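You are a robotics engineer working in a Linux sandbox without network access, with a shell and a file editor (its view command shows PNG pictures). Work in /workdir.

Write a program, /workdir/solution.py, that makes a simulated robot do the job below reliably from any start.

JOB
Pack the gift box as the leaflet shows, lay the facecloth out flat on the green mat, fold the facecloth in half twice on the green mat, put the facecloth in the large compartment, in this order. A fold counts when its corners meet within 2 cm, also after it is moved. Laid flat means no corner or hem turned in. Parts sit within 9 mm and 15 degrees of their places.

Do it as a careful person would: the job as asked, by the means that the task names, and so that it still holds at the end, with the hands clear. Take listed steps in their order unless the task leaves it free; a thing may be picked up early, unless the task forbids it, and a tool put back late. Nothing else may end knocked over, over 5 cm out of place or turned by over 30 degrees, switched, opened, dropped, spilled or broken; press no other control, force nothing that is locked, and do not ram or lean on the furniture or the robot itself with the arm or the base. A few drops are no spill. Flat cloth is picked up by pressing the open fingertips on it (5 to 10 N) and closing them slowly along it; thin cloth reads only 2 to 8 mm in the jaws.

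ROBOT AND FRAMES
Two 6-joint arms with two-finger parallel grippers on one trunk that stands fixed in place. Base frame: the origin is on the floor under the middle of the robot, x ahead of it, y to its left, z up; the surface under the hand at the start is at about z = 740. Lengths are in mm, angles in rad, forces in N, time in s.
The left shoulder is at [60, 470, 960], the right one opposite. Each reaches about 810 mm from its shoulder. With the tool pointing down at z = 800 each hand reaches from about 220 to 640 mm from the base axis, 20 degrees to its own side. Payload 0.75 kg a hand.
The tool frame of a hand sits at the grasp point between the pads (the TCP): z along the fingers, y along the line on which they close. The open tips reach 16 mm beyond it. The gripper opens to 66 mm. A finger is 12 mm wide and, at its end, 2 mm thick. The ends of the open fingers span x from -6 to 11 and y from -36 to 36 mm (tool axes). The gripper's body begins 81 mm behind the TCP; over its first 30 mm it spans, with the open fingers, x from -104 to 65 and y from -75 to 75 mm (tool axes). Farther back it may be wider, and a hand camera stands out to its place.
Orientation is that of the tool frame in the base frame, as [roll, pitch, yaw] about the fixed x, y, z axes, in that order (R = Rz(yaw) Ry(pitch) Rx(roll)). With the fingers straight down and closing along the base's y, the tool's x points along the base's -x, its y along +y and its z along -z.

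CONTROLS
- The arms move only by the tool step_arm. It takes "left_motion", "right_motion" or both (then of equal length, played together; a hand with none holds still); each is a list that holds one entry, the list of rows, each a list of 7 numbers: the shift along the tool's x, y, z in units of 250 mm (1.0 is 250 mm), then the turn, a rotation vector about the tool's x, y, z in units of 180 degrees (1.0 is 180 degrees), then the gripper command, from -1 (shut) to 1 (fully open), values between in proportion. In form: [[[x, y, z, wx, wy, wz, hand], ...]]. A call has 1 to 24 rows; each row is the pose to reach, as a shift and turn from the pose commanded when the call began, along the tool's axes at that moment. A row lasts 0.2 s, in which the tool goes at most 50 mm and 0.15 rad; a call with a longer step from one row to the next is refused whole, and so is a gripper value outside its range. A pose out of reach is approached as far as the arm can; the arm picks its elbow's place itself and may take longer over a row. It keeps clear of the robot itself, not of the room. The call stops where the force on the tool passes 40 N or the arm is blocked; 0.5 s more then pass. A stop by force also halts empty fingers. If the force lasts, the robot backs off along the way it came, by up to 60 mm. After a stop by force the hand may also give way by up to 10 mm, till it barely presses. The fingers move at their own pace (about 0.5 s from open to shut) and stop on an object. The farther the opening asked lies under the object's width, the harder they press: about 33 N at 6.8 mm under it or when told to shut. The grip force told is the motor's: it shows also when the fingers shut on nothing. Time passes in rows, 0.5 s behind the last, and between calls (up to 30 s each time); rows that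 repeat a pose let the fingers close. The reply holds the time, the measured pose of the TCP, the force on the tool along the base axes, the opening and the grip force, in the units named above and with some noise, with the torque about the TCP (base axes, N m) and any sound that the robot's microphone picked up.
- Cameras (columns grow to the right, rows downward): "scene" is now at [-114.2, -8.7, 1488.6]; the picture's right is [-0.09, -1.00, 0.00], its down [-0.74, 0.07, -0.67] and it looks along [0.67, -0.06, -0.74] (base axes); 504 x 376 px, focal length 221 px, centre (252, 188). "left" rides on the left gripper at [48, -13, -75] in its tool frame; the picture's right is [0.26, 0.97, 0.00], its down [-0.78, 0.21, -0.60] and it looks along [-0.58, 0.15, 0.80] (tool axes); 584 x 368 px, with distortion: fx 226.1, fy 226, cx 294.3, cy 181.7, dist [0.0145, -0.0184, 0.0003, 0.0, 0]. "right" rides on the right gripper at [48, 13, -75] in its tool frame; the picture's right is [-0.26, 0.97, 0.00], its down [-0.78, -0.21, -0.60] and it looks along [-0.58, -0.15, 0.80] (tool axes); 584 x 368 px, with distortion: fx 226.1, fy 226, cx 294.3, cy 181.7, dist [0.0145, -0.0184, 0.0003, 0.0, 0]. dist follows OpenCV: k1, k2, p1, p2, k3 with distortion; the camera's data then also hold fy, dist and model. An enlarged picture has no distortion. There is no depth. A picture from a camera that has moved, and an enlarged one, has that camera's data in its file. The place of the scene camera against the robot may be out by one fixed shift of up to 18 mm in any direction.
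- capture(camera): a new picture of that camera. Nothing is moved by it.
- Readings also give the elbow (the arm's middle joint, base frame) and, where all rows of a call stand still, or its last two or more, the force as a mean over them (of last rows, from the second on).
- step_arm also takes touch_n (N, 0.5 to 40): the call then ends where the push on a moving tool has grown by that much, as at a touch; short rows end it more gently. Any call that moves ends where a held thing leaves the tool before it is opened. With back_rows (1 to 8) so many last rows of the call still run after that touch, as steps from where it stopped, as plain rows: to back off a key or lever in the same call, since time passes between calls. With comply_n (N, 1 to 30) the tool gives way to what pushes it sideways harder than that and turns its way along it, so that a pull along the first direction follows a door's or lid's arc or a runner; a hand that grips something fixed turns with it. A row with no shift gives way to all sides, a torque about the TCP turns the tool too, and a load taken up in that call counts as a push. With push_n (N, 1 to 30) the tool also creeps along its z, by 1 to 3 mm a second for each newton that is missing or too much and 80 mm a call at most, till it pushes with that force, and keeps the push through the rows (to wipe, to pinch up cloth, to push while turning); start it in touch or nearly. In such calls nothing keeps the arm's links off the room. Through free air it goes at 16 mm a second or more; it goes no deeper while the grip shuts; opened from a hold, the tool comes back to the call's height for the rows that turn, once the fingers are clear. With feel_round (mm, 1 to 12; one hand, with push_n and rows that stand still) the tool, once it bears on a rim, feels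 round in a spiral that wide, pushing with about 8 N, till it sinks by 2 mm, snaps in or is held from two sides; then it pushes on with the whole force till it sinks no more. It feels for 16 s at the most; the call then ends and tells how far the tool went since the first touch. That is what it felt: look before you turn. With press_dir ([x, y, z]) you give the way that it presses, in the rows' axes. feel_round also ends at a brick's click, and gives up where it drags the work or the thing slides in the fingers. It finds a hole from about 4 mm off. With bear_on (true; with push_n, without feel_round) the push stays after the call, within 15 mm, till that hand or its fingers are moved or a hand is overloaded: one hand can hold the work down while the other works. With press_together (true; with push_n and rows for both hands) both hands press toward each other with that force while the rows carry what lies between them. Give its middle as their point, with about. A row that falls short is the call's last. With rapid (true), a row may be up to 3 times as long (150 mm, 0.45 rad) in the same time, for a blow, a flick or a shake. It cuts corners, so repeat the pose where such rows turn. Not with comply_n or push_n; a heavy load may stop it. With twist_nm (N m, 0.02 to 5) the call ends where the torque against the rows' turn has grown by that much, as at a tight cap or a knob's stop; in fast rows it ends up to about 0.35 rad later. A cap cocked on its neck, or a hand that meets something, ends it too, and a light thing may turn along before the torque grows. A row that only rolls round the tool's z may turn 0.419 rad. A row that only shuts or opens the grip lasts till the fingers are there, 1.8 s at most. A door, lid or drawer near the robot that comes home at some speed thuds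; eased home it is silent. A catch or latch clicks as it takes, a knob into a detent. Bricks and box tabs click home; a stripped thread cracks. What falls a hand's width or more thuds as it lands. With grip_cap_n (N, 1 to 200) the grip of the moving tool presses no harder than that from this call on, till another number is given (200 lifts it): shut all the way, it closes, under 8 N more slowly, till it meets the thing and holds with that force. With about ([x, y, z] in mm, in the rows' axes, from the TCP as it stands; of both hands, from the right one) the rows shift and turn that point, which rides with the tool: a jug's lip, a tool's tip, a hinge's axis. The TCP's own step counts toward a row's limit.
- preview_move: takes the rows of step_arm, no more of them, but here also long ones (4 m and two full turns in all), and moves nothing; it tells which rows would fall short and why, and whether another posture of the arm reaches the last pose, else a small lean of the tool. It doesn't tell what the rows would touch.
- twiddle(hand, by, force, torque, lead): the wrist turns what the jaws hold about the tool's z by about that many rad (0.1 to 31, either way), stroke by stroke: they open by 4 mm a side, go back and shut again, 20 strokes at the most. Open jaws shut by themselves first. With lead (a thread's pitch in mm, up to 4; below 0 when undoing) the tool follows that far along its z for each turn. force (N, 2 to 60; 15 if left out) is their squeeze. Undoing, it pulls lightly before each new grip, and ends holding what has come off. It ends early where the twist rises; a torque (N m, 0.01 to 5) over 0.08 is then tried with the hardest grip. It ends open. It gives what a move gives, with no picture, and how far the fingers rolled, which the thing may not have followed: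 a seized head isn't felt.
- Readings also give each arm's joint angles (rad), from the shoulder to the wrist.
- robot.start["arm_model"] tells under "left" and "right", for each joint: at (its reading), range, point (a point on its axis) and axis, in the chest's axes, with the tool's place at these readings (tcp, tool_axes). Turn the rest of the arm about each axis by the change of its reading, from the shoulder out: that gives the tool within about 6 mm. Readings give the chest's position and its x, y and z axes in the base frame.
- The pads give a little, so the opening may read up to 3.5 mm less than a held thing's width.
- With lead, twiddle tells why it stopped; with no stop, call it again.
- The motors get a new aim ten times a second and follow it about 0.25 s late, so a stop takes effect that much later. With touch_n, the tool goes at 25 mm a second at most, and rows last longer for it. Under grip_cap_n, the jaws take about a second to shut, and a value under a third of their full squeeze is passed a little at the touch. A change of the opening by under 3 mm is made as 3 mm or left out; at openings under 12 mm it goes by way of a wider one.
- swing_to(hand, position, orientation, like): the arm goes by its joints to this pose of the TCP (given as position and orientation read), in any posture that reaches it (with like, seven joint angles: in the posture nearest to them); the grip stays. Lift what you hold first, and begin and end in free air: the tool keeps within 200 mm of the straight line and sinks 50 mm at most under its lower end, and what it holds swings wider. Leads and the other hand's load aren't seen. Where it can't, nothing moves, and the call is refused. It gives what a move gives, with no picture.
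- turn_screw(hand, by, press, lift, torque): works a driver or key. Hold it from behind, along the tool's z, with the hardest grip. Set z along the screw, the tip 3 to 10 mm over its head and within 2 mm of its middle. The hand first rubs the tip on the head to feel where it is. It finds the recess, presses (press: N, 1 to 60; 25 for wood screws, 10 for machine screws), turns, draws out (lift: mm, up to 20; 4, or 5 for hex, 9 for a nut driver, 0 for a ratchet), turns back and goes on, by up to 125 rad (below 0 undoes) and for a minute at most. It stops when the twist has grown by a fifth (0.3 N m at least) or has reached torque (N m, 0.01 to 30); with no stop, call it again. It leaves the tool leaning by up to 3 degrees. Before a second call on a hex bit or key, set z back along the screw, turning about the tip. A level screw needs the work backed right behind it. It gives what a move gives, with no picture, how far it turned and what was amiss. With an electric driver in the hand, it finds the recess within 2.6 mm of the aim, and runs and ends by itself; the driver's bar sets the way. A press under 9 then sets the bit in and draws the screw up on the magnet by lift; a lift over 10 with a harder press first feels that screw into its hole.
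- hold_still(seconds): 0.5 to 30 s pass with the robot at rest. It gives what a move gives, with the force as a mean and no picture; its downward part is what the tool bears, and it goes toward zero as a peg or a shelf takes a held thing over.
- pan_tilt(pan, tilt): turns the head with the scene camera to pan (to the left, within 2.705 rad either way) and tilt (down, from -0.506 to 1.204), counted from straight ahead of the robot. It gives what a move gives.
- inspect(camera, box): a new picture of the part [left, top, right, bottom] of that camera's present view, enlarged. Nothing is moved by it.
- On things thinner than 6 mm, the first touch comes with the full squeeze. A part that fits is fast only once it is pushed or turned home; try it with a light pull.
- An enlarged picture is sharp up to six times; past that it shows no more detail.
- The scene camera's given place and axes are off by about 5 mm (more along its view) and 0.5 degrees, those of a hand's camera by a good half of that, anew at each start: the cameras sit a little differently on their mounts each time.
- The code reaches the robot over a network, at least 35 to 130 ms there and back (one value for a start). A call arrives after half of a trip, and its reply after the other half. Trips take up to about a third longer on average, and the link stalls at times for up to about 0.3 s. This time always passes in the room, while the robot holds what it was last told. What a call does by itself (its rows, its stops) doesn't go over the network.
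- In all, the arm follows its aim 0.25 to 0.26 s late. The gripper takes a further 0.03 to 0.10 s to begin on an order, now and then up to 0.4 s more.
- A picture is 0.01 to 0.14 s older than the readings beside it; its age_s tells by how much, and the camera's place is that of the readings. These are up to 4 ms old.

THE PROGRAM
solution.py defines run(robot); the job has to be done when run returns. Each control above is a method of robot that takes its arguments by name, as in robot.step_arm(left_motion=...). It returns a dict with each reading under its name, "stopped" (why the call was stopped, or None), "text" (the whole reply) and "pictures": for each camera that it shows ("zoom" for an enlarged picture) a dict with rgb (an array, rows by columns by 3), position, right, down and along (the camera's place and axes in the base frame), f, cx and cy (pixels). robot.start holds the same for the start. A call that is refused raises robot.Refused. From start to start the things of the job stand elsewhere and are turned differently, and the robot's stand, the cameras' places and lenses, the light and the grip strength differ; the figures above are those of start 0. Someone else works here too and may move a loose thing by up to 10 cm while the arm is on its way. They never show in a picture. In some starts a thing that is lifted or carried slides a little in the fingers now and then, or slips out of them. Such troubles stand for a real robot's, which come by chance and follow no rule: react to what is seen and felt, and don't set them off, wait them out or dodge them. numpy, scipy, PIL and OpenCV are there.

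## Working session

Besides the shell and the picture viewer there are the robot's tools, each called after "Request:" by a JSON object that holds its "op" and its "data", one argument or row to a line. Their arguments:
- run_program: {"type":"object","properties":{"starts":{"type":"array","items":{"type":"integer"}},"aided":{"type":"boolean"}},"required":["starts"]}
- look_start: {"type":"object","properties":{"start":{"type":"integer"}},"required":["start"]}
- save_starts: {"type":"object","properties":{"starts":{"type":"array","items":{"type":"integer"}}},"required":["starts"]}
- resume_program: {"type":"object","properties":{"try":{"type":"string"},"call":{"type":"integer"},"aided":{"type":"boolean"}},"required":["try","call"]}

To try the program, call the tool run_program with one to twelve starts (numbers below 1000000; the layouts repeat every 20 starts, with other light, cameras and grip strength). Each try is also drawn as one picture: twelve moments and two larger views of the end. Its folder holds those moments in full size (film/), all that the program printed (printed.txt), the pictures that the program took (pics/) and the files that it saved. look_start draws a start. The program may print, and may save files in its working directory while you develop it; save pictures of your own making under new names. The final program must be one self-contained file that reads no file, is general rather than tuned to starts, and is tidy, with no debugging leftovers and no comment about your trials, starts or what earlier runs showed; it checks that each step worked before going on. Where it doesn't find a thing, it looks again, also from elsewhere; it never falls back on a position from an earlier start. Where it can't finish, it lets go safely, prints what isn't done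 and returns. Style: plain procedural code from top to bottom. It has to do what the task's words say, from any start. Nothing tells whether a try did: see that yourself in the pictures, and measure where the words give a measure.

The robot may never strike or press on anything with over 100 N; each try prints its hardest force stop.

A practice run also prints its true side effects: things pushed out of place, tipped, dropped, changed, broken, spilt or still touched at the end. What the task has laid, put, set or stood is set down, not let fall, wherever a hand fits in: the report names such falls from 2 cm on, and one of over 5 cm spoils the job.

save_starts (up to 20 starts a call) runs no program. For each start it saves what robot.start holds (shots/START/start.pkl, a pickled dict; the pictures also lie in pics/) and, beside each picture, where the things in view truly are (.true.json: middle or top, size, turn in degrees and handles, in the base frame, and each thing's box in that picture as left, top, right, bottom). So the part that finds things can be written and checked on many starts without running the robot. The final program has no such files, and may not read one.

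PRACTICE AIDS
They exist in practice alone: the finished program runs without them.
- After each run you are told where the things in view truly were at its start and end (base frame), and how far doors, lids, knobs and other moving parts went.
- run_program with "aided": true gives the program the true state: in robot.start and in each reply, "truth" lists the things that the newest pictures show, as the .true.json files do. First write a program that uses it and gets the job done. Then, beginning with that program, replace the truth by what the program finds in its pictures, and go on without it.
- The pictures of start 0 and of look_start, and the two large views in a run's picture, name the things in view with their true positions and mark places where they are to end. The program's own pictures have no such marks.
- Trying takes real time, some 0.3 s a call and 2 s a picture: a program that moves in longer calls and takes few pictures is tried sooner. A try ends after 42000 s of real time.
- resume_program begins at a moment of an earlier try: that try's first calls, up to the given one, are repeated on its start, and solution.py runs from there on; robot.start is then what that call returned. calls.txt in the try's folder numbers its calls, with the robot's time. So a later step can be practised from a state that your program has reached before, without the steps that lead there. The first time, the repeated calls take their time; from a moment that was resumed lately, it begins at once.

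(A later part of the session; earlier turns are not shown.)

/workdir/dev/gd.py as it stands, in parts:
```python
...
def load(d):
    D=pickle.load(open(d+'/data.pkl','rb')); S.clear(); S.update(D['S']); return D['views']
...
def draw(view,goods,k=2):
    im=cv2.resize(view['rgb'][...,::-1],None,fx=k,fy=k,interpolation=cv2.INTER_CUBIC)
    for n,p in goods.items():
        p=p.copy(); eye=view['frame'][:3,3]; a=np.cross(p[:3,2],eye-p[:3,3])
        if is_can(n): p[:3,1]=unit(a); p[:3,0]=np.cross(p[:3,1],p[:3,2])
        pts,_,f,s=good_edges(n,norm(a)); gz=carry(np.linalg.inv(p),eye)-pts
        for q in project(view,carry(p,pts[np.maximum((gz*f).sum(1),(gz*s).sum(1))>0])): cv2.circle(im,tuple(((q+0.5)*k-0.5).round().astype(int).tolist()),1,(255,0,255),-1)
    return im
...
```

```bash
cd /workdir && cat dev/m5_clothsee.py
```

```text
# ---------------------------------------------------------------- seeing the cloth

SIDE = 278.0                                # of the facecloth
PITCH = 1.5                                 # of a top view


def disc(radius):
    size = 2 * int(round(radius)) + 1
    return cv2.getStructuringElement(cv2.MORPH_ELLIPSE, (size, size))


def morph(mask, operation, radius):
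    return cv2.morphologyEx(mask.astype(np.uint8), operation, disc(radius)) > 0


def largest_part(mask):
    labels, count = ndimage.label(mask)
    return labels == np.argmax(np.bincount(labels.ravel(), minlength=2)[1:]) + 1


def tint(view, sigma=0.8):
    """log(green / red) and log(blue / green), counted from what this camera makes of the mat."""
    return np.diff(log_colour(view, sigma), axis=2) - S['mat_tint'][view['name']]


def cloth_mask(view, region):
    """The facecloth's pixels, yellow with white stripes, within the outline of the points `region`."""
    scale = view['focal'][0] / norm(np.mean(region, axis=0) - view['frame'][:3, 3])
    green, blue = np.moveaxis(tint(view), 2, 0)
    allowed = hull_mask(view, region) & clear_of_fingers(view) & (green < -0.27) & (green > -0.95)
    yellow = morph(allowed & (blue < -0.36), cv2.MORPH_OPEN, 1.5 * scale)
    yellow &= largest_part(morph(yellow, cv2.MORPH_CLOSE, 11 * scale))
    if not yellow.any():
        return yellow
    bright = view['rgb'][..., 1] > 0.8 * np.median(view['rgb'][..., 1][yellow])
    white = morph(allowed & bright & (blue > -0.01), cv2.MORPH_OPEN, 2 * scale) & morph(yellow, cv2.MORPH_DILATE, 14 * scale)
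    between = allowed & morph(yellow | white, cv2.MORPH_CLOSE, 11 * scale)
    rims = allowed & (green < -0.32) & hull_mask(view, mat_corners(-3)) & (bright | morph(yellow, cv2.MORPH_DILATE, 16 * scale))
    rims = morph(rims, cv2.MORPH_OPEN, 1.2 * scale)
    return ndimage.binary_fill_holes(largest_part(morph(yellow | white | between | rims, cv2.MORPH_CLOSE, 2 * scale)))


def grain(view):
    """The fine texture of a picture, at an even contrast."""
    level = np.log(view['rgb'][..., :2].mean(axis=2) + 8)
    detail = blur(level, 0.6) - blur(level, 2.2)
    return detail / np.sqrt(blur(detail ** 2, 2.5) + 2e-5) * clear_of_fingers(view)


def relief(views, mask, origin, normal, depths):
    """The places of the first view's masked pixels, by matching the views on planes `depths` along `normal`."""
    low, high = np.maximum([columns.min() - 8, rows.min() - 8], 0), np.array([columns.max(), rows.max()]) + 9
    crop = np.s_[low[1]:high[1], low[0]:high[0]]
    grains = [grain(view) for view in views]
    own, inside, eye = grains[0][crop], mask[crop].astype(np.float32), views[0]['frame'][:3, 3]
    frame_corners = vec((0, 0), (1, 0), (1, 1), (0, 1)) * (high - low)
    lines, scores = sight_lines(views[0], frame_corners + low), []
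    for depth in depths:
        on_plane = eye + lines * (((origin - eye) @ normal + depth) / (lines @ normal))[:, None]
        agree = energy = 0
        for view, other in zip(views[1:], grains[1:]):
            warp = cv2.getPerspectiveTransform(np.float32(frame_corners), np.float32(project(view, on_plane)))
            other = cv2.warpPerspective(other, warp, own.shape[::-1], flags=cv2.INTER_LINEAR | cv2.WARP_INVERSE_MAP)
            agree, energy = agree + own * other, energy + (own ** 2 * (other != 0) + other ** 2) / 2
        scores.append(sum(share * blur(agree * inside, sigma) / (blur(energy * inside, sigma) + 0.05) for sigma, share in ((2.5, 0.6), (7, 0.4))))
    depth, score = np.zeros((2, *own.shape), np.float32)
    depth[mask[crop]], score[mask[crop]] = peaks(np.array(scores)[:, mask[crop]].T, depths)
    sure = score > 0.4
    sure &= abs(depth - ndimage.median_filter(nearest_values(depth, sure), 15)) < 6
    patches = ndimage.label(sure & (ndimage.morphological_gradient(nearest_values(depth, sure), 3) < 8))[0]
    sure = (patches > 0) & (np.bincount(patches.ravel())[patches] > 120)
    depth = cv2.medianBlur(nearest_values(depth, sure), 5)[mask[crop]]
    lines = sight_lines(views[0], np.c_[columns, rows])
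    return eye + lines * (((origin - eye) @ normal + depth) / (lines @ normal))[:, None]


def nearest_values(image, known):
    """The image with every unknown pixel taken from the nearest known one."""
    return image[tuple(ndimage.distance_transform_edt(~known, return_distances=False, return_indices=True))]


def top_view(points, floor):
    """The cloth from straight above: heights over `floor` on a grid, and its outline (anticlockwise, every mm)."""
    origin = points[:, :2].min(axis=0) - 30
    cells = np.round((points[:, :2] - origin) / PITCH).astype(int)
    height = np.full(cells.max(axis=0) + 21, -99, np.float32)
    np.maximum.at(height, tuple(cells.T), points[:, 2] - floor)
    seen = height > -99
    mask = ndimage.binary_fill_holes(largest_part(morph(morph(seen, cv2.MORPH_CLOSE, 2), cv2.MORPH_OPEN, 1)))
    rim = max(cv2.findContours(mask.astype(np.uint8), cv2.RETR_EXTERNAL, cv2.CHAIN_APPROX_NONE)[0], key=len)[:, 0, ::-1]
    rim = ndimage.gaussian_filter1d(origin + PITCH * rim, 1.2, axis=0, mode='wrap')
    length = np.r_[0, np.cumsum(np.linalg.norm(np.diff(rim, axis=0), axis=1))]
    outline = np.stack([np.interp(np.arange(length[-1]), length, rim[:, k]) for k in (0, 1)], axis=1)
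    return dict(origin=origin, mask=mask, height=nearest_values(height, seen) * mask, outline=outline, floor=floor,
                area=mask.sum() * PITCH ** 2, middle=np.r_[origin + PITCH * np.argwhere(mask).mean(axis=0), floor])


def top_values(cloth, key, points):
    return sample(cloth[key], ((np.asarray(points)[..., :2] - cloth['origin']) / PITCH)[..., ::-1])


def fit_line(points):
    """Middle, direction (from the first point toward the last) and scatter of a run of points."""
    middle = points.mean(axis=0)
    _, spread, axes = np.linalg.svd(points - middle, full_matrices=False)
    return middle, axes[0] * np.sign(axes[0] @ (points[-1] - points[0])), spread[-1] / np.sqrt(len(points))


def crossing(a, u, b, v):
    return a + u * np.linalg.lstsq(np.c_[u, -v], b - a, rcond=None)[0][0]


def outline_corners(cloth):
    """The outline's convex corners, each with a `doubt` that is low for a true corner lying single and flat."""
    outline, found = cloth['outline'], []
    back, ahead = (unit(np.roll(outline, k, axis=0) - outline) for k in (24, -24))
    bend = np.degrees(np.arctan2(ahead[:, 0] * back[:, 1] - ahead[:, 1] * back[:, 0], np.sum(ahead * back, axis=1))) % 360
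    for k in np.nonzero((bend == ndimage.minimum_filter1d(bend, 31, mode='wrap')) & (bend < 135))[0]:
        (a, u, rough_a), (b, v, rough_b) = (fit_line(outline[(k + sense * np.arange(6, 42)) % len(outline)]) for sense in (1, -1))
        tip, inward = crossing(a, u, b, v), np.r_[unit(u + v), 0]
        blunt, angle = norm(tip - outline[k]), np.degrees(np.arccos(np.clip(u @ v, -1, 1)))
        tip = np.r_[tip if blunt < 6 else outline[k], cloth['floor']]
        heights = top_values(cloth, 'height', [tip[:2] + s * u + t * v for s in range(6, 40, 4) for t in range(6, 46 - s, 4)])
        doubt = abs(angle - 90) / 12 + max(0, blunt - 3) / 3 + (rough_a + rough_b) / 1.5 + max(0, np.percentile(heights, 80) - 7) / 4
        found.append(dict(tip=tip, inward=inward, angle=angle, height=float(np.median(heights)), doubt=doubt))
    return sorted(found, key=lambda corner: corner['doubt'])


def table_region():
    """The space in which the cloth may lie: the mat, the table to its left, and a little more."""
    return np.array([on_mat(x, y, z) for x in (-215, 260) for y in (-215, 330) for z in (TABLE, TABLE + 70)])


def rough_outline(region):
    """Points round the cloth as the head camera sees it, taken to lie on the mat."""
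    view = look_at(region, 0)
    mask = cloth_mask(view, region)
    if mask.sum() < 300:
        raise RuntimeError('the facecloth was not found')
    rim = cv2.findContours(mask.astype(np.uint8), cv2.RETR_EXTERNAL, cv2.CHAIN_APPROX_NONE)[0][0][::6, 0]
    return on_level(view, rim, MAT_TOP + 6)


def survey_poses(hand, points):
    """Three hand poses, as near and as steep as may be, from which all these points are seen."""
    target = (points.min(axis=0) + points.max(axis=0)) / 2
    out = unit((target - S['shoulder'][hand]) * (1, 1, 0))
    side, options = np.cross(UP, out), []
    for reach, slant, turn, dip in itertools.product((280, 340, 400, 460, 520, 580), (5, 15, 25, 33), (0, -30, 30, -60, 60), (13, 17, 21, 25)):
        eye = target + reach * (np.cos(np.radians(slant)) * UP - np.sin(np.radians(slant)) * out)
        eyes = [eye + reach * (a * side - b * out) for a, b in ((0.14, 0.05), (0, 0), (-0.1, 0.11))]
        pose = camera_pose(hand, eye, target, bearing(out) + turn, dip)
        if reachable(hand, pose):
            cost = reach + 5 * slant + abs(turn) / 2 + 100 * max(0, 10 - free_margin(hand, pose, points))
            options.append((cost, eyes, bearing(out) + turn, dip))
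    for _, eyes, yaw, dip in sorted(options, key=lambda option: option[0]):
        poses = [camera_pose(hand, eye, target, yaw, dip) for eye in eyes]
        if all(reachable(hand, pose) for pose in poses):
            return poses
    raise RuntimeError('the facecloth lies out of reach')


def survey_cloth(hand='left'):
    """Look at the lying cloth from three places and return its top view."""
    rough, views = rough_outline(table_region()), []
    for pose in survey_poses(hand, rough):
        go(hand, pose, 66, step=40, turn=7.5, rest=2)
        views.append(look_at(rough, 60, hand))
        told = views[-1]['frame']
        close, found = align_view(views[-1], ['mat'], 4)
        if close < max(40, 0.7 * found):
            views[-1]['frame'] = told
    views = views[1:] + views[:1]
    mask = cloth_mask(views[0], np.r_[table_region()])
    cloth = top_view(relief(views, mask, on_mat(0, 0), UP, np.arange(-9, 100, 1.5)), MAT_TOP)
    cloth['corners'] = outline_corners(cloth)
    return cloth


def flat_view(height=3.0):
    """The top view of a cloth that lies low on the mat, from the head camera alone."""
    region = np.r_[mat_corners(60), mat_corners(60, MAT_TOP + 30)]
    view = look_at(region, 0)
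    rows, columns = np.nonzero(cloth_mask(view, region))
    if len(rows) < 300:
        raise RuntimeError('the facecloth was not found on the mat')
    cloth = top_view(on_level(view, np.c_[columns, rows], MAT_TOP + height), MAT_TOP)
    cloth['corners'] = outline_corners(cloth)
    return cloth


def corner_toward(cloth, direction):
    """The point of the outline that lies farthest toward this bearing on the mat."""
    way = heading(S['mat'][2] + direction)[:2]
    return np.r_[cloth['outline'][np.argmax(cloth['outline'] @ way)] + way, cloth['floor']]


def nearest_rim(cloth, point):
    return np.r_[cloth['outline'][np.argmin(np.linalg.norm(cloth['outline'] - point[:2], axis=1))], cloth['floor']]
```

```bash
cd /workdir && cat dev/m6_cloth.py dev/x5.py dev/x8.py
```

```text
# ---------------------------------------------------------------- handling the cloth

def tips_now(hand):
    return carry(tool_now(hand), (0, 0, TIP))


def tips_pose(point, yaw, lean):
    """The hand pose with the fingertips at this point; `lean` is a level vector in degrees."""
    pose = np.r_[point, yaw, lean[:2]]
    return shifted(pose, -TIP * pose_frame(pose)[:3, 2])


def outward(hand, point):
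    return unit((point[:3] - S['shoulder'][hand]) * (1, 1, 0))


def hold_pose(hand, point, yaw, lean=(0, 0, 0)):
    """A pose with the fingertips at this point that leans outward as far as the arm's reach calls for."""
    for extra in sorted(range(-30, 85, 2), key=abs):
        pose = tips_pose(point, yaw, lean + extra * outward(hand, point))
        if reachable(hand, pose):
            return pose
    raise RuntimeError(f'the {hand} hand cannot reach {np.round(point)}')


def pinch_pose(hand, point, across, prefer=0.0, also=(0, 0, 0)):
    """A pose with both fingertips down at the point, closing at right angles to the bearing `across` if it can.

    `prefer` is the wished yaw, counted from the arm's own bearing.  None if the point is out of reach.
    """
    out, options = bearing(outward(hand, point)), []
    for half_turn, swerve, lean in itertools.product((0, 180), (0, -10, 10, -20, 20, -30, 30, -45, 45, -60, 60), range(-30, 46, 3)):
        yaw = out + wrap(across + half_turn + swerve - out)
        options.append((2 * abs(swerve) + abs(lean) + abs(yaw - out - prefer) / 6, yaw, lean))
    for _, yaw, lean in sorted(options):
        pose = tips_pose(point + 6 * abs(np.sin(np.radians(lean))) * UP, yaw, lean * heading(yaw))
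        if all(reachable(hand, shifted(pose, shift)) for shift in (-6 * UP, 60 * UP, also)):
            return pose
    return None


def holds_cloth(hand):
    return opening(hand) > 0.7


def squeeze(*hands):
    """Jaws that stopped early on soft folds press only lightly: order them shut afresh."""
    for _ in range(3):
        weak = [hand for hand in hands if S['reply'][hand + '_finger_force'] < 14 and opening(hand) > 4.5]
        if weak:
            log('weak', [(opening(h), S['reply'][h + '_finger_force']) for h in weak])
            set_jaws({hand: max(3.3, opening(hand) - 6) for hand in weak})
            log(' mid', [(opening(h), S['reply'][h + '_finger_force']) for h in weak])
            set_jaws({hand: 0 for hand in weak})
            log(' now', [(opening(h), S['reply'][h + '_finger_force']) for h in weak])


def pinch(poses, height, width=34.0, lift=30.0):
    """Press open fingertips on cloth that lies so high over the poses, shut them slowly and lift a little."""
    def raised(by):
        return {hand: within_reach(hand, shifted(pose, by * UP)) for hand, pose in poses.items()}

    move_pair([raised(height + 100), raised(height + 35)], widths={hand: width for hand in poses}, step=40, turn=7.5)
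    settle(*poses, within=2, tries=1)
    for depth in (3, 6, 9):
        move_pair([raised(height + 5), raised(-depth)], step=12)
        for _ in range(6):
            widths = [*np.arange(max(map(opening, poses)) - 7, 7, -7), 0]
            if play({hand: [pose] * len(widths) for hand, pose in raised(-depth).items()}, {hand: widths for hand in poses}):
                break
        squeeze(*poses)
        log('pinch', depth, [(opening(h), S['reply'][h + '_finger_force'], S['reply'][h + '_ft_force'][2], round(float(tips_now(h)[2] - MAT_TOP), 1)) for h in poses])
        move_pair([raised(lift)], widths={hand: 0 for hand in poses}, step=12)
        poses = {hand: pose for hand, pose in poses.items() if not holds_cloth(hand)}
        if not poses:
            return True
        width = min(width + 8, 66)
        set_jaws({hand: width for hand in poses})
    return False


def grip_pose(hand, point, body, prefer=0.0):
    """The pose for a pinch whose ridge runs toward the bearing `body`; remembers that way in the hand."""
    pose = pinch_pose(hand, point, body, prefer)
    S['body'][hand] = wrap(body - pose[3])
    return pose


def pinch_corner(hand, corner, prefer=0.0, inset=28.0):
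    return pinch({hand: grip_pose(hand, corner['tip'] + inset * corner['inward'], bearing(corner['inward']), prefer)}, corner['height'])


def pinch_near_hem(cloth):
    """Each hand pinches its end of the hem that lies toward the robot."""
    right, left = (corner_toward(cloth, direction) for direction in (-135, 135))
    along = unit(left - right)
    inward = 22 * np.cross(along, UP)
    return pinch({'right': grip_pose('right', right + inward + 18 * along, bearing(along)),
                  'left': grip_pose('left', left + inward - 18 * along, bearing(-along))}, 10, 40)


def yaw_for(hand, body_bearing, point):
    """The yaw at which the held cloth leaves the fingers toward this bearing, within the wrist's range."""
    out = bearing(outward(hand, point))
    return out + np.clip(wrap(body_bearing - S['body'][hand] - out), -140, 140)


def side_pose(point, back):
    """The right hand level, camera below, pointing to the left at this point from so far back."""
    return pose_at(point - (0, back, 0), 75, 90, 90)


def block(middle, half_x, half_y, below, above):
    return np.array([middle + (x, y, z) for x in (-half_x, half_x) for y in (-half_y, half_y) for z in (-below, above)])


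def lowest_point(near):
    """The lowest tip of the hanging cloth and the way up from it, from three pictures of the right hand."""
    sights = []
    for aside in (-45, 45, 0):
        go('right', side_pose(near + (aside, 0, 10), 175), 66, rest=2)
        view = look('right')
        rows, columns = np.nonzero(cloth_mask(view, block(near, 130, 110, 45, 220)))
        if len(rows) < 200:
            return None, None
        lines = sight_lines(view, np.c_[columns, rows])
        sights.append((view['frame'][:3, 3], unit(lines[np.argsort(lines[:, 2] / lines[:, 1])[:6]].mean(axis=0))))
    across = np.concatenate([np.eye(3) - np.outer(line, line) for _, line in sights])
    aims = np.concatenate([eye - line * (line @ eye) for eye, line in sights])
    tip = np.linalg.lstsq(across, aims, rcond=None)[0]
    eye = sights[-1][0]
    spokes = eye + lines * (tip[1] - eye[1]) / lines[:, 1:2] - tip
    ring = spokes[abs(np.linalg.norm(spokes, axis=1) - 24) < 5]
    log('tip', tip, 'residual', norm(across @ tip - aims), 'true', corners()[corners()[:, 2].argmin()], 'ring', len(ring))
    if norm(across @ tip - aims) > 5 or len(ring) < 20:
        return tip, None
    return tip, unit(ring.mean(axis=0))


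def take_lowest_corner():
    """The left hand lifts the cloth clear, and the right one takes the corner that hangs lowest."""
    near = vec(S['box'][0] - 95, S['mat'][1] - 90, TABLE + 150)
    rise, top = tips_now('left') * (1, 1, 0) + (MAT_TOP + 200) * UP, near + (0, 25, 370)
    go('left', [hold_pose('left', rise, S['aim']['left'][3]), hold_pose('left', top, yaw_for('left', -90, top))], step=35)
    go('right', [pose_at(near + vec(0, -230, 110), 60, 30, 90), pose_at(near + vec(0, -195, 40), 75, 80, 90)], 66, step=40, turn=7.5)
    for _ in range(7):
        tip, inward = lowest_point(near) if holds_cloth('left') else (None, None)
        if tip is None:
            return False
        if np.any(abs(tip - near - (0, 0, 15)) > (38, 55, 30)):
            top += np.clip(near - tip, -60, 60)
            go('left', hold_pose('left', top, S['aim']['left'][3]), step=15, rest=8)
        elif inward is not None:
            grip = tip + 20 * inward
            go('right', side_pose(grip, 90))
            settle('right', within=2, tries=1)
            go('right', side_pose(grip, -4), step=15, rest=1)
            set_jaws({'right': 0}, 3)
            if holds_cloth('right'):
                S['body']['right'] = 0.0
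                return holds_cloth('left')
            go('right', side_pose(grip, 100), 66)
    return False


def pair_poses(right_tips, line, span, splay=0.0, left_rise=0.0):
    """Both hands' poses for holding the cloth, the left one `span` away toward the bearing `line`.

    `splay` turns the hands toward the cloth where it trails on the right of that line.
    """
    points = {'right': right_tips, 'left': right_tips + np.sqrt(span ** 2 - left_rise ** 2) * heading(line) + left_rise * UP}
    bodies = {'right': line - splay, 'left': line + 180 + splay}
    return {hand: hold_pose(hand, point, yaw_for(hand, bodies[hand], point)) for hand, point in points.items()}


def move_pair(path, **options):
    """Take both hands through a list of pair poses; True if both still hold the cloth."""
    move({hand: [poses[hand] for poses in path] for hand in path[0]}, **options)
    return all(holds_cloth(hand) for hand in path[0])


def lay_tent(span):
    """Stretch the cloth between two opposite corners and drag it down, so that a third corner trails toward the robot."""
    def poses(dragged, z, splay=0, left_rise=0, share=1.0):
        return pair_poses(on_mat(-135, -95, MAT_TOP + z) + dragged * heading(-15), 75, share * span, splay, left_rise)

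    start = poses(60, 300, share=0.93)
    move_pair([{hand: (S['aim'][hand] + start[hand]) / 2 for hand in HANDS}, start], step=25, turn=5)
    study(lambda s: poses(60, 300, share=s / span), span)
    move_pair([poses(0, 225)], step=20, rest=3)
    H['tag'] = 'tent'; look_at([tips_now('left'), tips_now('right'), on_mat(-150, 50)], 60); cloth_log('tent'); H['tag'] = None
    return move_pair([poses(15, 175), poses(115, 85, -10), poses(160, 60, -20, -50)], step=18)


def hands_apart():
    return norm(tips_now('left') - tips_now('right'))


def stretch(poses_at, span):
    """Part the hands from this span until the cloth holds them back; returns the span that keeps it taut."""
    while span < 400 and move_pair([poses_at(span)], step=10, rest=1) and span - hands_apart() < 7:
        span += 18
    log('stretch', span, hands_apart())
    return hands_apart() + 5


def sheet_poses(x, z, span, splay=0, right_y=-116):
    return pair_poses(on_mat(x, right_y, MAT_TOP + z), 90 + S['mat'][2], span, splay)


def raise_sheet(x, splay=0):
    """Lift the cloth by two neighbouring corners until it hangs taut above x; returns the span."""
    span = min(hands_apart(), 230)
    start = sheet_poses(x, 295, span, splay)
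    move_pair([{hand: (S['aim'][hand] + start[hand]) / 2 for hand in HANDS}, start], step=25, turn=5)
    return stretch(lambda span: sheet_poses(x, 295, span, splay), span + 15)


def drag_path(hang, finish=6.0):
    """(distance dragged, height) of a hand that lays down cloth hanging this long, keeping it in slight tension."""
    lead = 12 + hang / 12
    return [(0, hang + 8), (14, hang - 5), (35 + 0.7 * lead, hang - 35), (hang / 2 + lead, hang / 2),
            (hang - 35 + 0.7 * lead, 35), (hang + 4, finish)]


def lay_square():
    """Stretch the cloth between two neighbouring corners and drag it down flat toward the robot."""
    span = raise_sheet(0)
    move_pair([sheet_poses(90, 285, span)], step=20, rest=4)
    H['tag'] = 'sheet'; look_at([tips_now('left'), tips_now('right'), on_mat(130, 0)], 60); cloth_log('sheet'); H['tag'] = None
    return move_pair([sheet_poses(90 - dragged, z, span) for dragged, z in drag_path(252, 15)], step=18)


def slide(strokes, height, width=40.0):
    """Press fingertips on cloth that lies so high and draw its top layer along: a (point, shift, yaw) per hand."""
    def poses(z, share):
        return {hand: within_reach(hand, shifted(start[hand], z * UP + share[hand])) for hand in strokes}

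    start = {hand: pinch_pose(hand, point, yaw, also=shift) for hand, (point, shift, yaw) in strokes.items()}
    still, drawn = ({hand: share * shift for hand, (_, shift, _) in strokes.items()} for share in (0, 1))
    move_pair([poses(120, still), poses(height + 25, still)], widths={hand: width for hand in strokes}, step=40, turn=7.5)
    settle(*strokes, within=2, tries=1)
    move_pair([poses(height + 8, still), poses(height - 4, still)], step=10)
    goal = {hand: tips_now(hand) + drawn[hand] for hand in strokes}
    log('pressed', [(S['reply'][h + '_ft_force'], round(tips_now(h)[2] - MAT_TOP, 1)) for h in strokes])
    for _ in range(3):
        move_pair([poses(height - 4, drawn)], step=7)
        short = {hand: (goal[hand] - tips_now(hand)) * (1, 1, 0) for hand in strokes}
        log('short', short)
        if max(map(norm, short.values())) < 2.5:
            break
        drawn = {hand: drawn[hand] + np.clip(0.8 * short[hand], -12, 12) for hand in strokes}
    there = {hand: (tips_now(hand) - carry(pose_frame(start[hand]), (0, 0, TIP))) * (1, 1, 0) for hand in strokes}
    move_pair([poses(height + 6, there)])
    move_pair([poses(height + 30, there), poses(110, there)], step=20)


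def tips_aim(hand):
    return carry(pose_frame(S['aim'][hand]), (0, 0, TIP))


def square_corners(cloth):
    """Near right, near left, far left and far right corner."""
    return np.array([corner_toward(cloth, direction) for direction in (-135, 135, 45, -45)])


def first_fold(cloth):
    """Pinch the middles of the side hems, lift the cloth doubled, and drag it down away from the robot."""
    near_right, near_left, far_left, far_right = square_corners(cloth)
    right, left = (nearest_rim(cloth, (near + far) / 2) for near, far in ((near_right, far_right), (near_left, far_left)))
    along = unit(left - right)
    ahead = np.cross(along, UP)
    poses = {'right': grip_pose('right', right + 20 * along - 7.5 * ahead, bearing(along)), 'left': grip_pose('left', left - 20 * along - 2.5 * ahead, bearing(-along))}
    if not pinch(poses, 5, 44):
        return False
    log('pinched', [tips_now(h) - carry(pose_frame(poses[h]), (0, 0, TIP)) for h in HANDS])
    span, x = hands_apart(), seen_from('mat', (left + right) / 2)[0]
    move_pair([sheet_poses(x, 160, span), sheet_poses(-150, 160, span)], step=20)
    span = stretch(lambda span: sheet_poses(-185, 150, span), span + 10)
    move_pair([sheet_poses(-185, 145, span)], rest=2)
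    settle(*HANDS, within=8, tries=0)
    H['tag'] = 'sheet'; look_at([tips_now('left'), tips_now('right'), on_mat(-150, 0)], 60); cloth_log('sheet'); H['tag'] = None
    log('hands', tips_now('right'), tips_now('left'))
    path = [(14, 124), (55, 90), (95, 55), (135, 25), (160, 12), (175, 8)]
    return move_pair([sheet_poses(dragged - 185, z, span) for dragged, z in path], step=15)


def scoop_pose(hand, lower_tip, inward, width, yaw):
    """The pose that leans toward `inward` as far as the gripper's body allows, with the lower fingertip at this point."""
    tilt = min(55, 45 + width / 4)
    across = np.cos(np.radians(tilt)) * inward + np.sin(np.radians(tilt)) * UP
    return hold_pose(hand, lower_tip + (width / 2 + 2) * across, yaw, tilt * inward)


def scoop(hand, edge, inward, depth, width):
    """Slide the lower finger over the mat under an edge and shut the upper one on it; returns where it gripped."""
    def pose(x, z, opened=width):
        return scoop_pose(hand, edge + x * inward + z * UP, inward, opened, wrap(bearing(inward) + 90, 180))

    go(hand, [within_reach(hand, shifted(pose(-10, 0), z * UP)) for z in (130, 20)], width, step=40, turn=7.5)
    settle(hand, within=1.5, tries=2)
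    go(hand, [pose(-10, 6), pose(-10, -2)], step=8)
    level = (tips_now(hand) - tips_aim(hand))[2] - 2
    if abs(seen_from('mat', edge - 10 * inward)[:2]).max() > MAT_HALF - 3:
        level = max(level, 1.5)
        go(hand, pose(-10, level + 2))
    go(hand, pose(depth, level), step=4)
    lag = (tips_aim(hand) - tips_now(hand)) @ inward
    log('scoop level', level, 'lag', tips_now(hand) - tips_aim(hand), S['reply'][hand + '_ft_force'], S['aim'][hand])
    if lag > 6:
        go(hand, pose(depth, level + 2), rest=1)
    go(hand, pose(depth, level - 2))
    H['tag'] = 'edge'; look(hand); H['tag'] = None
    for _ in range(4):
        widths = [*np.arange(opening(hand) - 6, 9, -6), 0]
        if play({hand: [pose(depth, level - 1, max(opened, 10)) for opened in widths]}, {hand: widths}):
            break
    squeeze(hand)
    gripped = tips_now(hand)
    go(hand, pose(depth, 20, 10), 0, step=10)
    log('lifted', opening(hand), S['reply'][hand + '_finger_force'], gripped - edge)
    H['tag'] = 'edge'; look_at([edge], 90); cloth_log('edge'); H['tag'] = None
    return gripped


def short_end(cloth, side):
    """The near corner at the left (1) or right (-1) end of the folded cloth, and the way along that end."""
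    near, far = (corner_toward(cloth, side * direction) for direction in (135, 45))
    return near, unit(nearest_rim(cloth, near + 85 * unit(far - near)) - near)


def lean_back(hand, point, way, yaw, most):
    """A pose at the point with the wrist ahead of the fingers toward `way`, by `most` degrees or as many as it can."""
    poses = (tips_pose(point, yaw, -lean * way) for lean in np.arange(most, -30, -3))
    return next((pose for pose in poses if reachable(hand, pose)), None) if most else None


def slip_off(hand, way, width, aside):
    """Open, lower finger nearly still, then draw the fingers off the held edge: so far toward `way`, and up."""
    tool = pose_frame(S['aim'][hand])
    upper = tool[:3, 1] * -np.sign(tool[:3, 1] @ way)
    opened = within_reach(hand, shifted(S['aim'][hand], 0.3 * (width - opening(hand)) * (upper @ UP * UP + 0.4 * upper)))
    go(hand, opened, width, step=3, rest=1)
    first = shifted(opened, aside * way + 8 * UP)
    go(hand, [within_reach(hand, shifted(first, z * UP + extra * way)) for z, extra in ((0, 0), (35, 8), (110, 8))], step=10)


def second_fold(cloth):
    """Take both layers at the strip's left end, draw the strip away from the box, and turn that half over like a page."""
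    corner, along = short_end(cloth, 1)
    inward = np.cross(along, UP)
    gripped = scoop('left', corner + 52 * along, inward, 27, 40) - corner
    if opening('left') < 3.6:
        return False
    pull = BOX_WIDE + 168 - seen_from('box', corner_toward(cloth, -135))[1]
    go('left', shifted(S['aim']['left'], pull * heading(S['mat'][2] + 90)), step=12)
    H['tag'] = 'pulled'; corner, end_along = short_end(flat_view(), -1); cloth_log('pulled'); H['tag'] = None
    start, end = tips_aim('left') * (1, 1, 0) + MAT_TOP * UP, corner + (gripped @ along + 3) * end_along + (gripped @ inward - 4.5) * np.cross(UP, end_along)
    way, yaw = unit(end - start), bearing(end_along)
    path = [hold_pose('left', start + share * (end - start) + z * UP, yaw, lean * way) for share, z, lean in ((0.25, 62, 28), (0.5, 88, 5))]
    path += [lean_back('left', start + share * (end - start) + z * UP, way, yaw, lean) for share, z, lean in ((0.8, 62, 25), (0.97, 30, 42), (1, 18, 42))]
    go('left', path[:2], step=12)
    H['tag'] = 'turn'; look_at([start, end], 90); cloth_log('turn'); H['tag'] = None
    go('left', path[2:4], step=12)
    settle('left', within=2, tries=1)
    go('left', path[4], step=12)
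    H['tag'] = 'turn'; look_at([start, end], 90); cloth_log('turn'); H['tag'] = None
    log('end', S['aim']['left'], tips_now('left') - tips_aim('left'), corner, end_along)
    held = holds_cloth('left')
    slip_off('left', way, 36, 30)
    return held


def stow_cloth(cloth):
    """Take all four layers at their hems, lift the packet over the wall and drag it down in the large compartment."""
    def pose(y, z, lean):
        return hold_pose('right', in_box(x, y, BOX_FLOOR + z), S['box'][2], lean * heading(S['box'][2] + 90))

    corner, along = short_end(cloth, -1)
    gripped = scoop('right', corner + 52 * along, np.cross(UP, along), 30, 50) - corner
    x = -67.5 - 72 + gripped @ along
    if opening('right') < 5:
        return False
    here = seen_from('box', tips_aim('right'))[1]
    go('right', [pose(here + 25, 90, 35), pose(here + 30, 185, 25), pose(80, 185, 5), pose(80, 140, 0)], step=15, rest=3)
    H['tag'] = 'carry'; look_at([tips_now('right'), in_box(-67, 60)], 90); cloth_log('carry'); log(tips_now('right')); H['tag'] = None
    go('right', [pose(*step) for step in ((72, 113, 3), (38, 78, 12), (2, 45, 20), (-20, 20, 22), (-27, 14, 22))], step=12)
    H['tag'] = 'carry'; look_at([tips_now('right'), in_box(-67, 60)], 90); cloth_log('laid'); H['tag'] = None
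    held = holds_cloth('right')
    slip_off('right', heading(S['box'][2] - 90), 60, 8)
    return held


def let_go(*hands, away=(0, 0, 0)):
    set_jaws({hand: 30 for hand in hands}, 2)
    move({hand: [shifted(S['aim'][hand], vec(*away) + 12 * UP), within_reach(hand, shifted(S['aim'][hand], vec(*away) + 110 * UP))] for hand in hands}, step=20)
def study(poses_at, span):
    for s in np.arange(span - 16, span + 17, 8):
        move_pair([poses_at(s)], step=4, rest=2)
        d = tips_now('left') - tips_now('right'); u = unit(d)
        log('study %.0f meas %.1f' % (s, norm(d)), 'F', [round(float(np.dot(S['reply'][h + '_ft_force'], u)), 1) for h in HANDS], [(opening(h), S['reply'][h + '_finger_force']) for h in HANDS])
def experiment(resumed):
    calib_or_resume(resumed)
    snapmat('start')
    cloth = survey_cloth()
    for corner in sorted(cloth['corners'], key=lambda c: -norm(c['tip'] - cloth['middle']))[:2]:
        corner = dict(corner, inward=unit(cloth['middle'] - corner['tip']))
        if pinch_corner('left', corner, inset=18): break
    grip_log('first'); log('body', S['body'], S['aim']['left'])
    H['tag'] = 'air'; ok = take_lowest_corner(); log('air', ok)
    H['tag'] = 'took'; look_at([tips_now('left'), tips_now('right')], 70); H['tag'] = None; grip_log('took')
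    if not ok: return
    span = norm(tips_now('left') - tips_now('right')) - 6
    log('lay', span, lay_tent(span)); let_go('left'); park('left'); snapmat('tri'); ckpt('tri')
    cloth = survey_cloth(); held = tips_now('right')
    options = [c for c in cloth['corners'] if 150 < norm(c['tip'] - held) < 300]
    if not options: return log('no apex')
    best = min(options, key=lambda c: c['doubt'])
    ok = pinch_corner('left', best); grip_log('apex'); log('body', S['body'], S['aim']['left'])
    if not ok: return
    log('lay', lay_square(240)); let_go(*HANDS); park(*HANDS); snapmat('square'); survey_cloth(); ckpt('square')
def spread():
    c = corners(); return '3d %.0f xy %.0f' % tuple(max(norm((a - b)[:k]) for a in c for b in c) for k in (3, 2))
def hem_view(cloth):
    H['tag'] = 'hem'; q = square_corners(cloth); look_at([q[0], q[1], q[0] + (40, 0, 0), q[1] + (40, 0, 0)], 15); H['tag'] = None
def back_end(resumed):
    cloth = flat_log('before')
    if 'fine' in resumed:
        log('fold', first_fold(cloth), tips_now('right'), tips_now('left')); let_go(*HANDS); park(*HANDS); cloth = flat_log('fold1'); hem_view(cloth); ckpt('fold1')
    if 'fold2' not in resumed:
        ok = second_fold(cloth); park('left'); cloth = flat_log('fold2'); log('fold2', ok, spread())
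        if not ok: return
        survey_cloth(); park('left')
        c = corner_toward(cloth, -135); go('right', camera_pose('right', c + (-60, -130, 90), c + (30, 30, 10), 60), 66); H['tag'] = 'side'; look_at([c + (50, 50, 10)], 75, 'right'); H['tag'] = None; park('right')
        ckpt('fold2')
    ok = stow_cloth(cloth); park('right'); H['tag'] = 'stowed'; look_at_box(); cloth_log('stowed'); log('stow', ok, spread())
experiment = back_end
```

```bash
cd /workdir && grep -n "seen\|down\|hover\|gripped\|STOP\|placed" runs/027_start5/log.txt | sed -n 18,75p | cut -c1-170
```

```text
45:[123 186s 246r]   seen 3 0.64 [ 0.1 -0.3  0.6] err d [ 0.3 -0.8 -1.9] y0 t1
46:[130 192s 254r]   seen 3 0.57 [ 0.2 -0.1 -0.4] err d [ 0.1 -0.4 -1.7] y0 t2
47:[130 192s 254r]   down [0.3 1.  1.7] [0.2 1.  3.6]
48:[135 200s 262r]  placed bean can 0.6 d [-0.  -0.7 -0.5] y0 t1 cell d [-0.6  0.6  0. ] y0 t0
54:[140 207s 274r] hover soap pack 0.53 d [-0.7 -0.3 -1.2] y1 t0
55:[145 213s 279r] gripped 37.8 9.5
57:[151 225s 295r]   seen 3 0.31 [-0.1  0.  -1.9] err d [ 2.1 -0.8  0.6] y-1 t3
58:[151 225s 295r]   seen 8 0.35 [ -2.2   7.1 -10.8] err d [ 4.2 -7.9  9.6] y0 t7
59:[151 225s 296r]   seen 16 0.34 [ -4.8   7.4 -15.1] err d [ 6.8 -8.2 13.9] y0 t12
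65:[161 249s 324r] hover soap pack 0.52 d [-1.1  0.1 -1.4] y-0 t0
66:[164 254s 328r] gripped 37.8 9.5
68:[170 265s 342r]   seen 3 0.37 [-0.9 -0.1 -3.1] err d [3.2 0.9 2. ] y1 t4
69:[175 269s 347r]   seen 3 0.34 [-0.4  8.4  0.2] err d [ 2.2 -8.1  0.6] y1 t3
70:[175 269s 348r]   seen 8 0.38 [-0.8  9.2  0.3] err d [ 2.7 -9.   0.5] y1 t5
71:[182 275s 356r]   seen 3 0.29 [ 4.4  3.3 -2.8] err d [ -4.6 -12.3  18.5] y-1 t4
72:[182 275s 357r]   seen 8 0.28 [ 5.2  3.7 -3.7] err d [ -5.3 -12.7  19.4] y0 t4
73:[182 275s 357r]   seen 16 0.03 [ 0.8 -5.4 -9.2] err d [-0.9 -3.7 24.9] y0 t10
74:[182 275s 357r]   down [ 7.3  2.9 15.2] [ 6.4  2.4 16.5]
75:[185 278s 362r]   seen 3 0.27 [ 2.9  2.7 -1.7] err d [ -2.  -10.7  18.3] y-0 t4
76:[185 278s 362r]   seen 8 0.29 [-2.1  3.8 -9.2] err d [  3.  -11.9  25.8] y-0 t7
77:[185 278s 363r]   seen 16 0.23 [ -0.7   3.8 -10.3] err d [  1.7 -11.9  26.9] y0 t9
84:[202 325s 421r] hover soap pack 0.54 d [-0.6 -0.8 -1.3] y1 t0
85:[207 332s 426r] gripped 37.8 10.1
87:[213 343s 441r]   seen 3 0.36 [-2.3  0.2 -1.9] err d [2.7 0.5 1.7] y1 t3
88:[218 347s 447r]   seen 3 0.35 [-0.8  9.   0.3] err d [ 3.  -8.7  1.1] y1 t5
89:[218 347s 447r]   seen 8 0.37 [-1.8  9.2 -0.1] err d [ 4.  -8.9  1.5] y1 t6
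90:[224 352s 454r]   seen 3 0.3 [0.1 5.5 1.5] err d [  3.5 -14.4   1.2] y1 t8
91:[224 352s 454r]   seen 8 0.3 [-0.1  5.6  1.5] err d [  3.7 -14.4   1.2] y1 t8
92:[224 352s 454r]   seen 16 0.27 [  2.4   5.3 -18.7] err d [  1.1 -14.2  21.4] y1 t9
98:[234 377s 485r] hover soap pack 0.52 d [-0.1 -0.2 -1.2] y0 t0
99:[238 383s 489r] gripped 37.8 8.5
101:[244 395s 505r]   seen 3 0.36 [-2.8 -0.  -2.2] err d [2.8 0.7 2.1] y1 t4
102:[249 399s 511r]   seen 3 0.37 [-1.6  8.3  0.2] err d [ 4.1 -8.   2.8] y1 t6
103:[256 405s 521r]   seen 3 0.22 [ 4.3 -2.9 -0.5] err d [-4.2 -5.4 18. ] y-2 t4
104:[256 405s 521r]   seen 8 0.22 [3.3 4.8 1. ] err d [ -3.3 -13.1  16.6] y1 t5
105:[256 405s 521r]   seen 16 0.06 [-3.6 -8.9 -0.5] err d [ 3.7  0.5 18.1] y1 t7
106:[256 405s 521r]   down [ 7.1  1.2 13.5] [ 6.3  1.1 14.9]
107:[259 409s 527r]   seen 3 0.25 [-2.2  6.5 -3.1] err d [  3.6 -14.3  20.9] y1 t6
108:[259 409s 528r]   seen 8 0.26 [ 0.   5.6 -6.2] err d [  1.3 -13.3  23.9] y0 t9
109:[259 409s 528r]   seen 16 0.22 [  0.8   8.6 -25.4] err d [  0.6 -16.4  43.1] y1 t6
116:[276 456s 586r] hover soap pack 0.51 d [-0.3 -0.7 -1.1] y-0 t0
117:[280 462s 591r] gripped 37.8 9.3
119:[286 473s 605r]   seen 3 0.43 [ 3.5 -0.7 -1.5] err d [-3.5  0.9  0.4] y-0 t6
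120:[291 477s 611r]   seen 3 0.41 [ 0.3  1.7 -3.3] err d [-3.9 -0.5  4.9] y-1 t7
121:[298 483s 619r]   seen 3 0.28 [ 1.1 -1.5  7.8] err d [-8.2  0.5  0.1] y1 t19
122:[298 483s 619r]   seen 8 0.3 [-5.4 -0.7  7.3] err d [-1.7 -0.3  0.6] y-0 t23
123:[298 483s 619r]   seen 16 0.11 [13.4  8.1 -5.9] err d [-20.5  -9.1  13.8] y0 t24
124:[298 483s 619r]   down [13.2 -1.1 14.1] [12.1 -1.7 15.4]
125:[301 486s 624r]   seen 3 0.36 [-1.2 -0.8  0.8] err d [-6.7 -0.1  7.7] y-1 t23
126:[306 489s 629r]   seen 3 0.36 [-0.6 -0.3 -0.1] err d [-5.8  0.1  8.2] y0 t19
127:[306 489s 630r]   seen 8 0.31 [ 1.3  9.6 -0.6] err d [-7.8 -9.8  8.6] y-1 t20
128:[306 489s 630r]   seen 16 0.32 [ 0.2  9.1 -3.9] err d [-6.6 -9.3 12. ] y-1 t21
134:[316 515s 659r] hover soap pack 0.57 d [-0.8 -0.3 -0.5] y0 t0
135:[321 521s 665r] gripped 37.8 9.7
137:[326 528s 675r]   seen 3 0.53 [1.1 0.4 0.7] err d [-1.  -0.8 -0.8] y-0 t1
138:[329 530s 679r]   seen 3 0.58 [0.4 0.5 0.3] err d [-1.  -0.5 -0.5] y0 t0
139:[336 536s 687r]   seen 3 0.46 [-0.6 -0.3  0.5] err d [-0.2 -0.4 -0.7] y-0 t1
140:[336 536s 687r]   down [-0.4  0.3  0.7] [0.2 0.6 1.7]
```

```bash
cd /workdir && cat dev/sheet.py dev/off.py; grep -n "find\|hover\|STOP\| fit" runs/027_start7/log.txt | tail -42 | cut -c1-150
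```

```text
# usage: sheet.py runs(comma) tagregex width cols [starts]  -> v/a.png ; pictures from data.pkl
import sys,glob,pickle,re,numpy as np
from PIL import Image, ImageDraw
import os
if os.path.exists('/workdir/v/a.png'): os.remove('/workdir/v/a.png')
run,rx,w,cols=sys.argv[1],sys.argv[2],int(sys.argv[3]),int(sys.argv[4])
dirs=[d for r in run.split(',') for d in sorted(glob.glob(f'/workdir/runs/{r}_start*'),key=lambda d:int(re.findall(r'start(\d+)',d)[0]))]
if len(sys.argv)>5: dirs=[d for d in dirs if re.findall(r'start(\d+)',d)[0] in sys.argv[5].split(',')]
rows=[]
for d in dirs:
    try: D=pickle.load(open(d+'/data.pkl','rb'))
    except Exception: continue
    ims=[]
    for v in D['views']:
        if v['tag'] and re.fullmatch(rx,v['tag']):
            i=Image.fromarray(v['view']['rgb']); s=min(w/i.width,w*0.8/i.height); i=i.resize((int(i.width*s),int(i.height*s)),Image.LANCZOS)
            ImageDraw.Draw(i).text((3,3),f"{d.split('start')[1]} {v['tag']} c{v['call']}",fill=(255,0,255)); ims.append(i)
    if ims: rows.append(ims)
if cols<0: flat=[i for r in rows for i in r]; cols=-cols; rows=[flat]
rows=[r[k:k+cols] for r in rows for k in range(0,len(r),cols)]
if not rows: rows=[[Image.new('RGB',(50,20))]]
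hs=[max(i.height for i in r) for r in rows]
W=Image.new('RGB',(w*cols,sum(hs))); y=0
for r,h in zip(rows,hs):
    for k,i in enumerate(r): W.paste(i,(k*w,y))
    y+=h
W.save('/workdir/v/a.png'); print(W.size)
# offline helpers
import sys,pickle,glob,types
sys.path.insert(0,'/workdir/dev')
def load_src(*mods):
    g={}
    for f in sorted(glob.glob('/workdir/dev/m[0-9]_*.py')):
        if not mods or f.split('/')[-1][1] in mods: exec(compile(open(f).read(),f,'exec'),g)
    g['np'].set_printoptions(precision=1,suppress=True,linewidth=200)
    return g
10:[42 72s 100r]  find bean can 0.81 d [-2.4  1.4  3. ] y0 t0
11:[42 72s 105r]  find coffee pack 0.69 d [-27.8  29.7  20. ] y65 t90
12:[44 94s 122r] hover squid can 0.57 d [-0.7  0.2 -0.8] y0 t0
21:[75 126s 161r]  fit candle pack 1.16 d [-3.3  2.9  3. ] y0 t0
22:[75 126s 162r]  fit soap pack 1.02 d [ 1.3 -1.2 -3. ] y-1 t0
23:[75 126s 163r]  fit biscuit pack 0.77 d [-1.9 -3.3 34. ] y50 t90
24:[75 126s 164r]  fit meat loaf can 0.79 d [ 1.  -0.1 -3. ] y0 t0
25:[75 126s 165r]  fit bean can 0.82 d [-2.4  1.4  3. ] y0 t0
26:[75 126s 166r]  fit coffee pack 0.76 d [-28.1  29.9  20. ] y54 t90
27:[77 134s 176r] hover meat loaf can 0.58 d [ 0.6  0.1 -1.9] y0 t0
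36:[107 166s 214r]  fit candle pack 1.17 d [-3.3  2.9  3. ] y0 t0
37:[107 166s 215r]  fit soap pack 1.04 d [ 1.3 -1.2 -3. ] y-1 t0
38:[107 166s 216r]  fit biscuit pack 0.68 d [ 1.  -5.1 34. ] y51 t90
39:[107 166s 217r]  fit bean can 0.83 d [-2.4  1.4  3. ] y0 t0
40:[107 166s 217r]  fit coffee pack 0.7 d [-28.1  29.9  20. ] y52 t90
41:[109 175s 229r] hover bean can 0.49 d [-0.5  0.   0.7] y0 t0
50:[137 204s 265r]  fit candle pack 1.14 d [-3.4  2.9  3. ] y0 t0
51:[137 204s 266r]  fit soap pack 1.05 d [ 1.3 -1.2 -3. ] y-1 t0
52:[137 204s 267r]  fit biscuit pack 0.59 d [ 0.9 -5.3 34. ] y51 t90
53:[137 204s 267r]  fit coffee pack 0.7 d [-27.8  29.7  20. ] y55 t90
54:[139 209s 274r] hover soap pack 0.57 d [ 0.2 -0.2 -1.5] y-1 t0
63:[169 242s 314r]  fit candle pack 1.19 d [-3.4  2.9  3. ] y0 t0
64:[169 242s 314r]  fit biscuit pack 0.69 d [-4.3 -2.3 34. ] y51 t90
65:[169 242s 314r]  fit coffee pack 0.7 d [-28.1  29.9  20. ] y50 t90
66:[171 247s 319r] hover candle pack 0.45 d [-0.3  0.2 -1.1] y0 t0
75:[202 281s 361r]  fit biscuit pack 0.74 d [-10.1   1.   34. ] y51 t90
76:[202 281s 361r]  fit coffee pack 0.7 d [-28.   29.8  20. ] y60 t90
77:[204 286s 367r] hover coffee pack 0.04 d [-24.2  32.1  23.8] y57 t95
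79:[209 294s 376r]  fit biscuit pack 0.75 d [-10.2   1.1  34. ] y51 t90
80:[209 294s 376r]  fit coffee pack 0.69 d [-28.4  30.6  20. ] y62 t90
81:[211 299s 382r] hover coffee pack 0.02 d [-22.   31.4  21.2] y54 t95
83:[223 318s 402r]  fit biscuit pack 0.54 d [-12.2   2.2  35.7] y51 t90
84:[223 318s 403r]  fit coffee pack 0.44 d [-29.4  30.8  20.1] y8 t90
85:[223 318s 410r]  find coffee pack 0.77 d [-0.   0.2 -1. ] y1 t0
86:[225 331s 420r] hover coffee pack 0.55 d [-0.   0.5 -0.8] y-0 t0
95:[253 364s 463r]  fit biscuit pack 0.73 d [-10.7   1.3  34. ] y51 t90
96:[255 369s 468r] hover biscuit pack 0.13 d [-12.3   6.4  30.7] y62 t90
98:[260 376s 475r]  fit biscuit pack 0.73 d [-9.5  0.7 34. ] y51 t90
99:[262 381s 480r] hover biscuit pack 0.1 d [-9.   0.4 34.2] y51 t90
101:[274 400s 499r]  fit biscuit pack 0.57 d [-8.5  0.2 34.7] y51 t90
102:[274 400s 505r]  find biscuit pack 1.11 d [-0.4 -0.1 -1.3] y-0 t0
103:[276 411s 515r] hover biscuit pack 0.61 d [-0.5 -0.  -1.1] y-0 t0
```

```bash
cd /workdir && rm -f v/a.png && cat > dev/t23.py <<'EOF'
from gd import *
V=load('/workdir/runs/027_start5'); ims=[]
for c in (150,151,174,175):
    v=[v for v in V if v['call']==c][0]
    ims.append(cv2.resize(draw(v['view'],{}),(600,400),interpolation=cv2.INTER_AREA))
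V=load('/workdir/runs/027_start7')
v=[v for v in V if v['call']==42][0]
ims.append(cv2.resize(draw(v['view'],{}),(600,400),interpolation=cv2.INTER_AREA))
v=[v for v in V if v['call']==202][0]
ims.append(cv2.resize(draw(v['view'],{}),(600,400),interpolation=cv2.INTER_AREA))
cv2.imwrite('/workdir/v/a.png',np.vstack([np.hstack(ims[k:k+2]) for k in range(0,6,2)]))
EOF
cd dev && python3 t23.py
```

```text
(no output)
```

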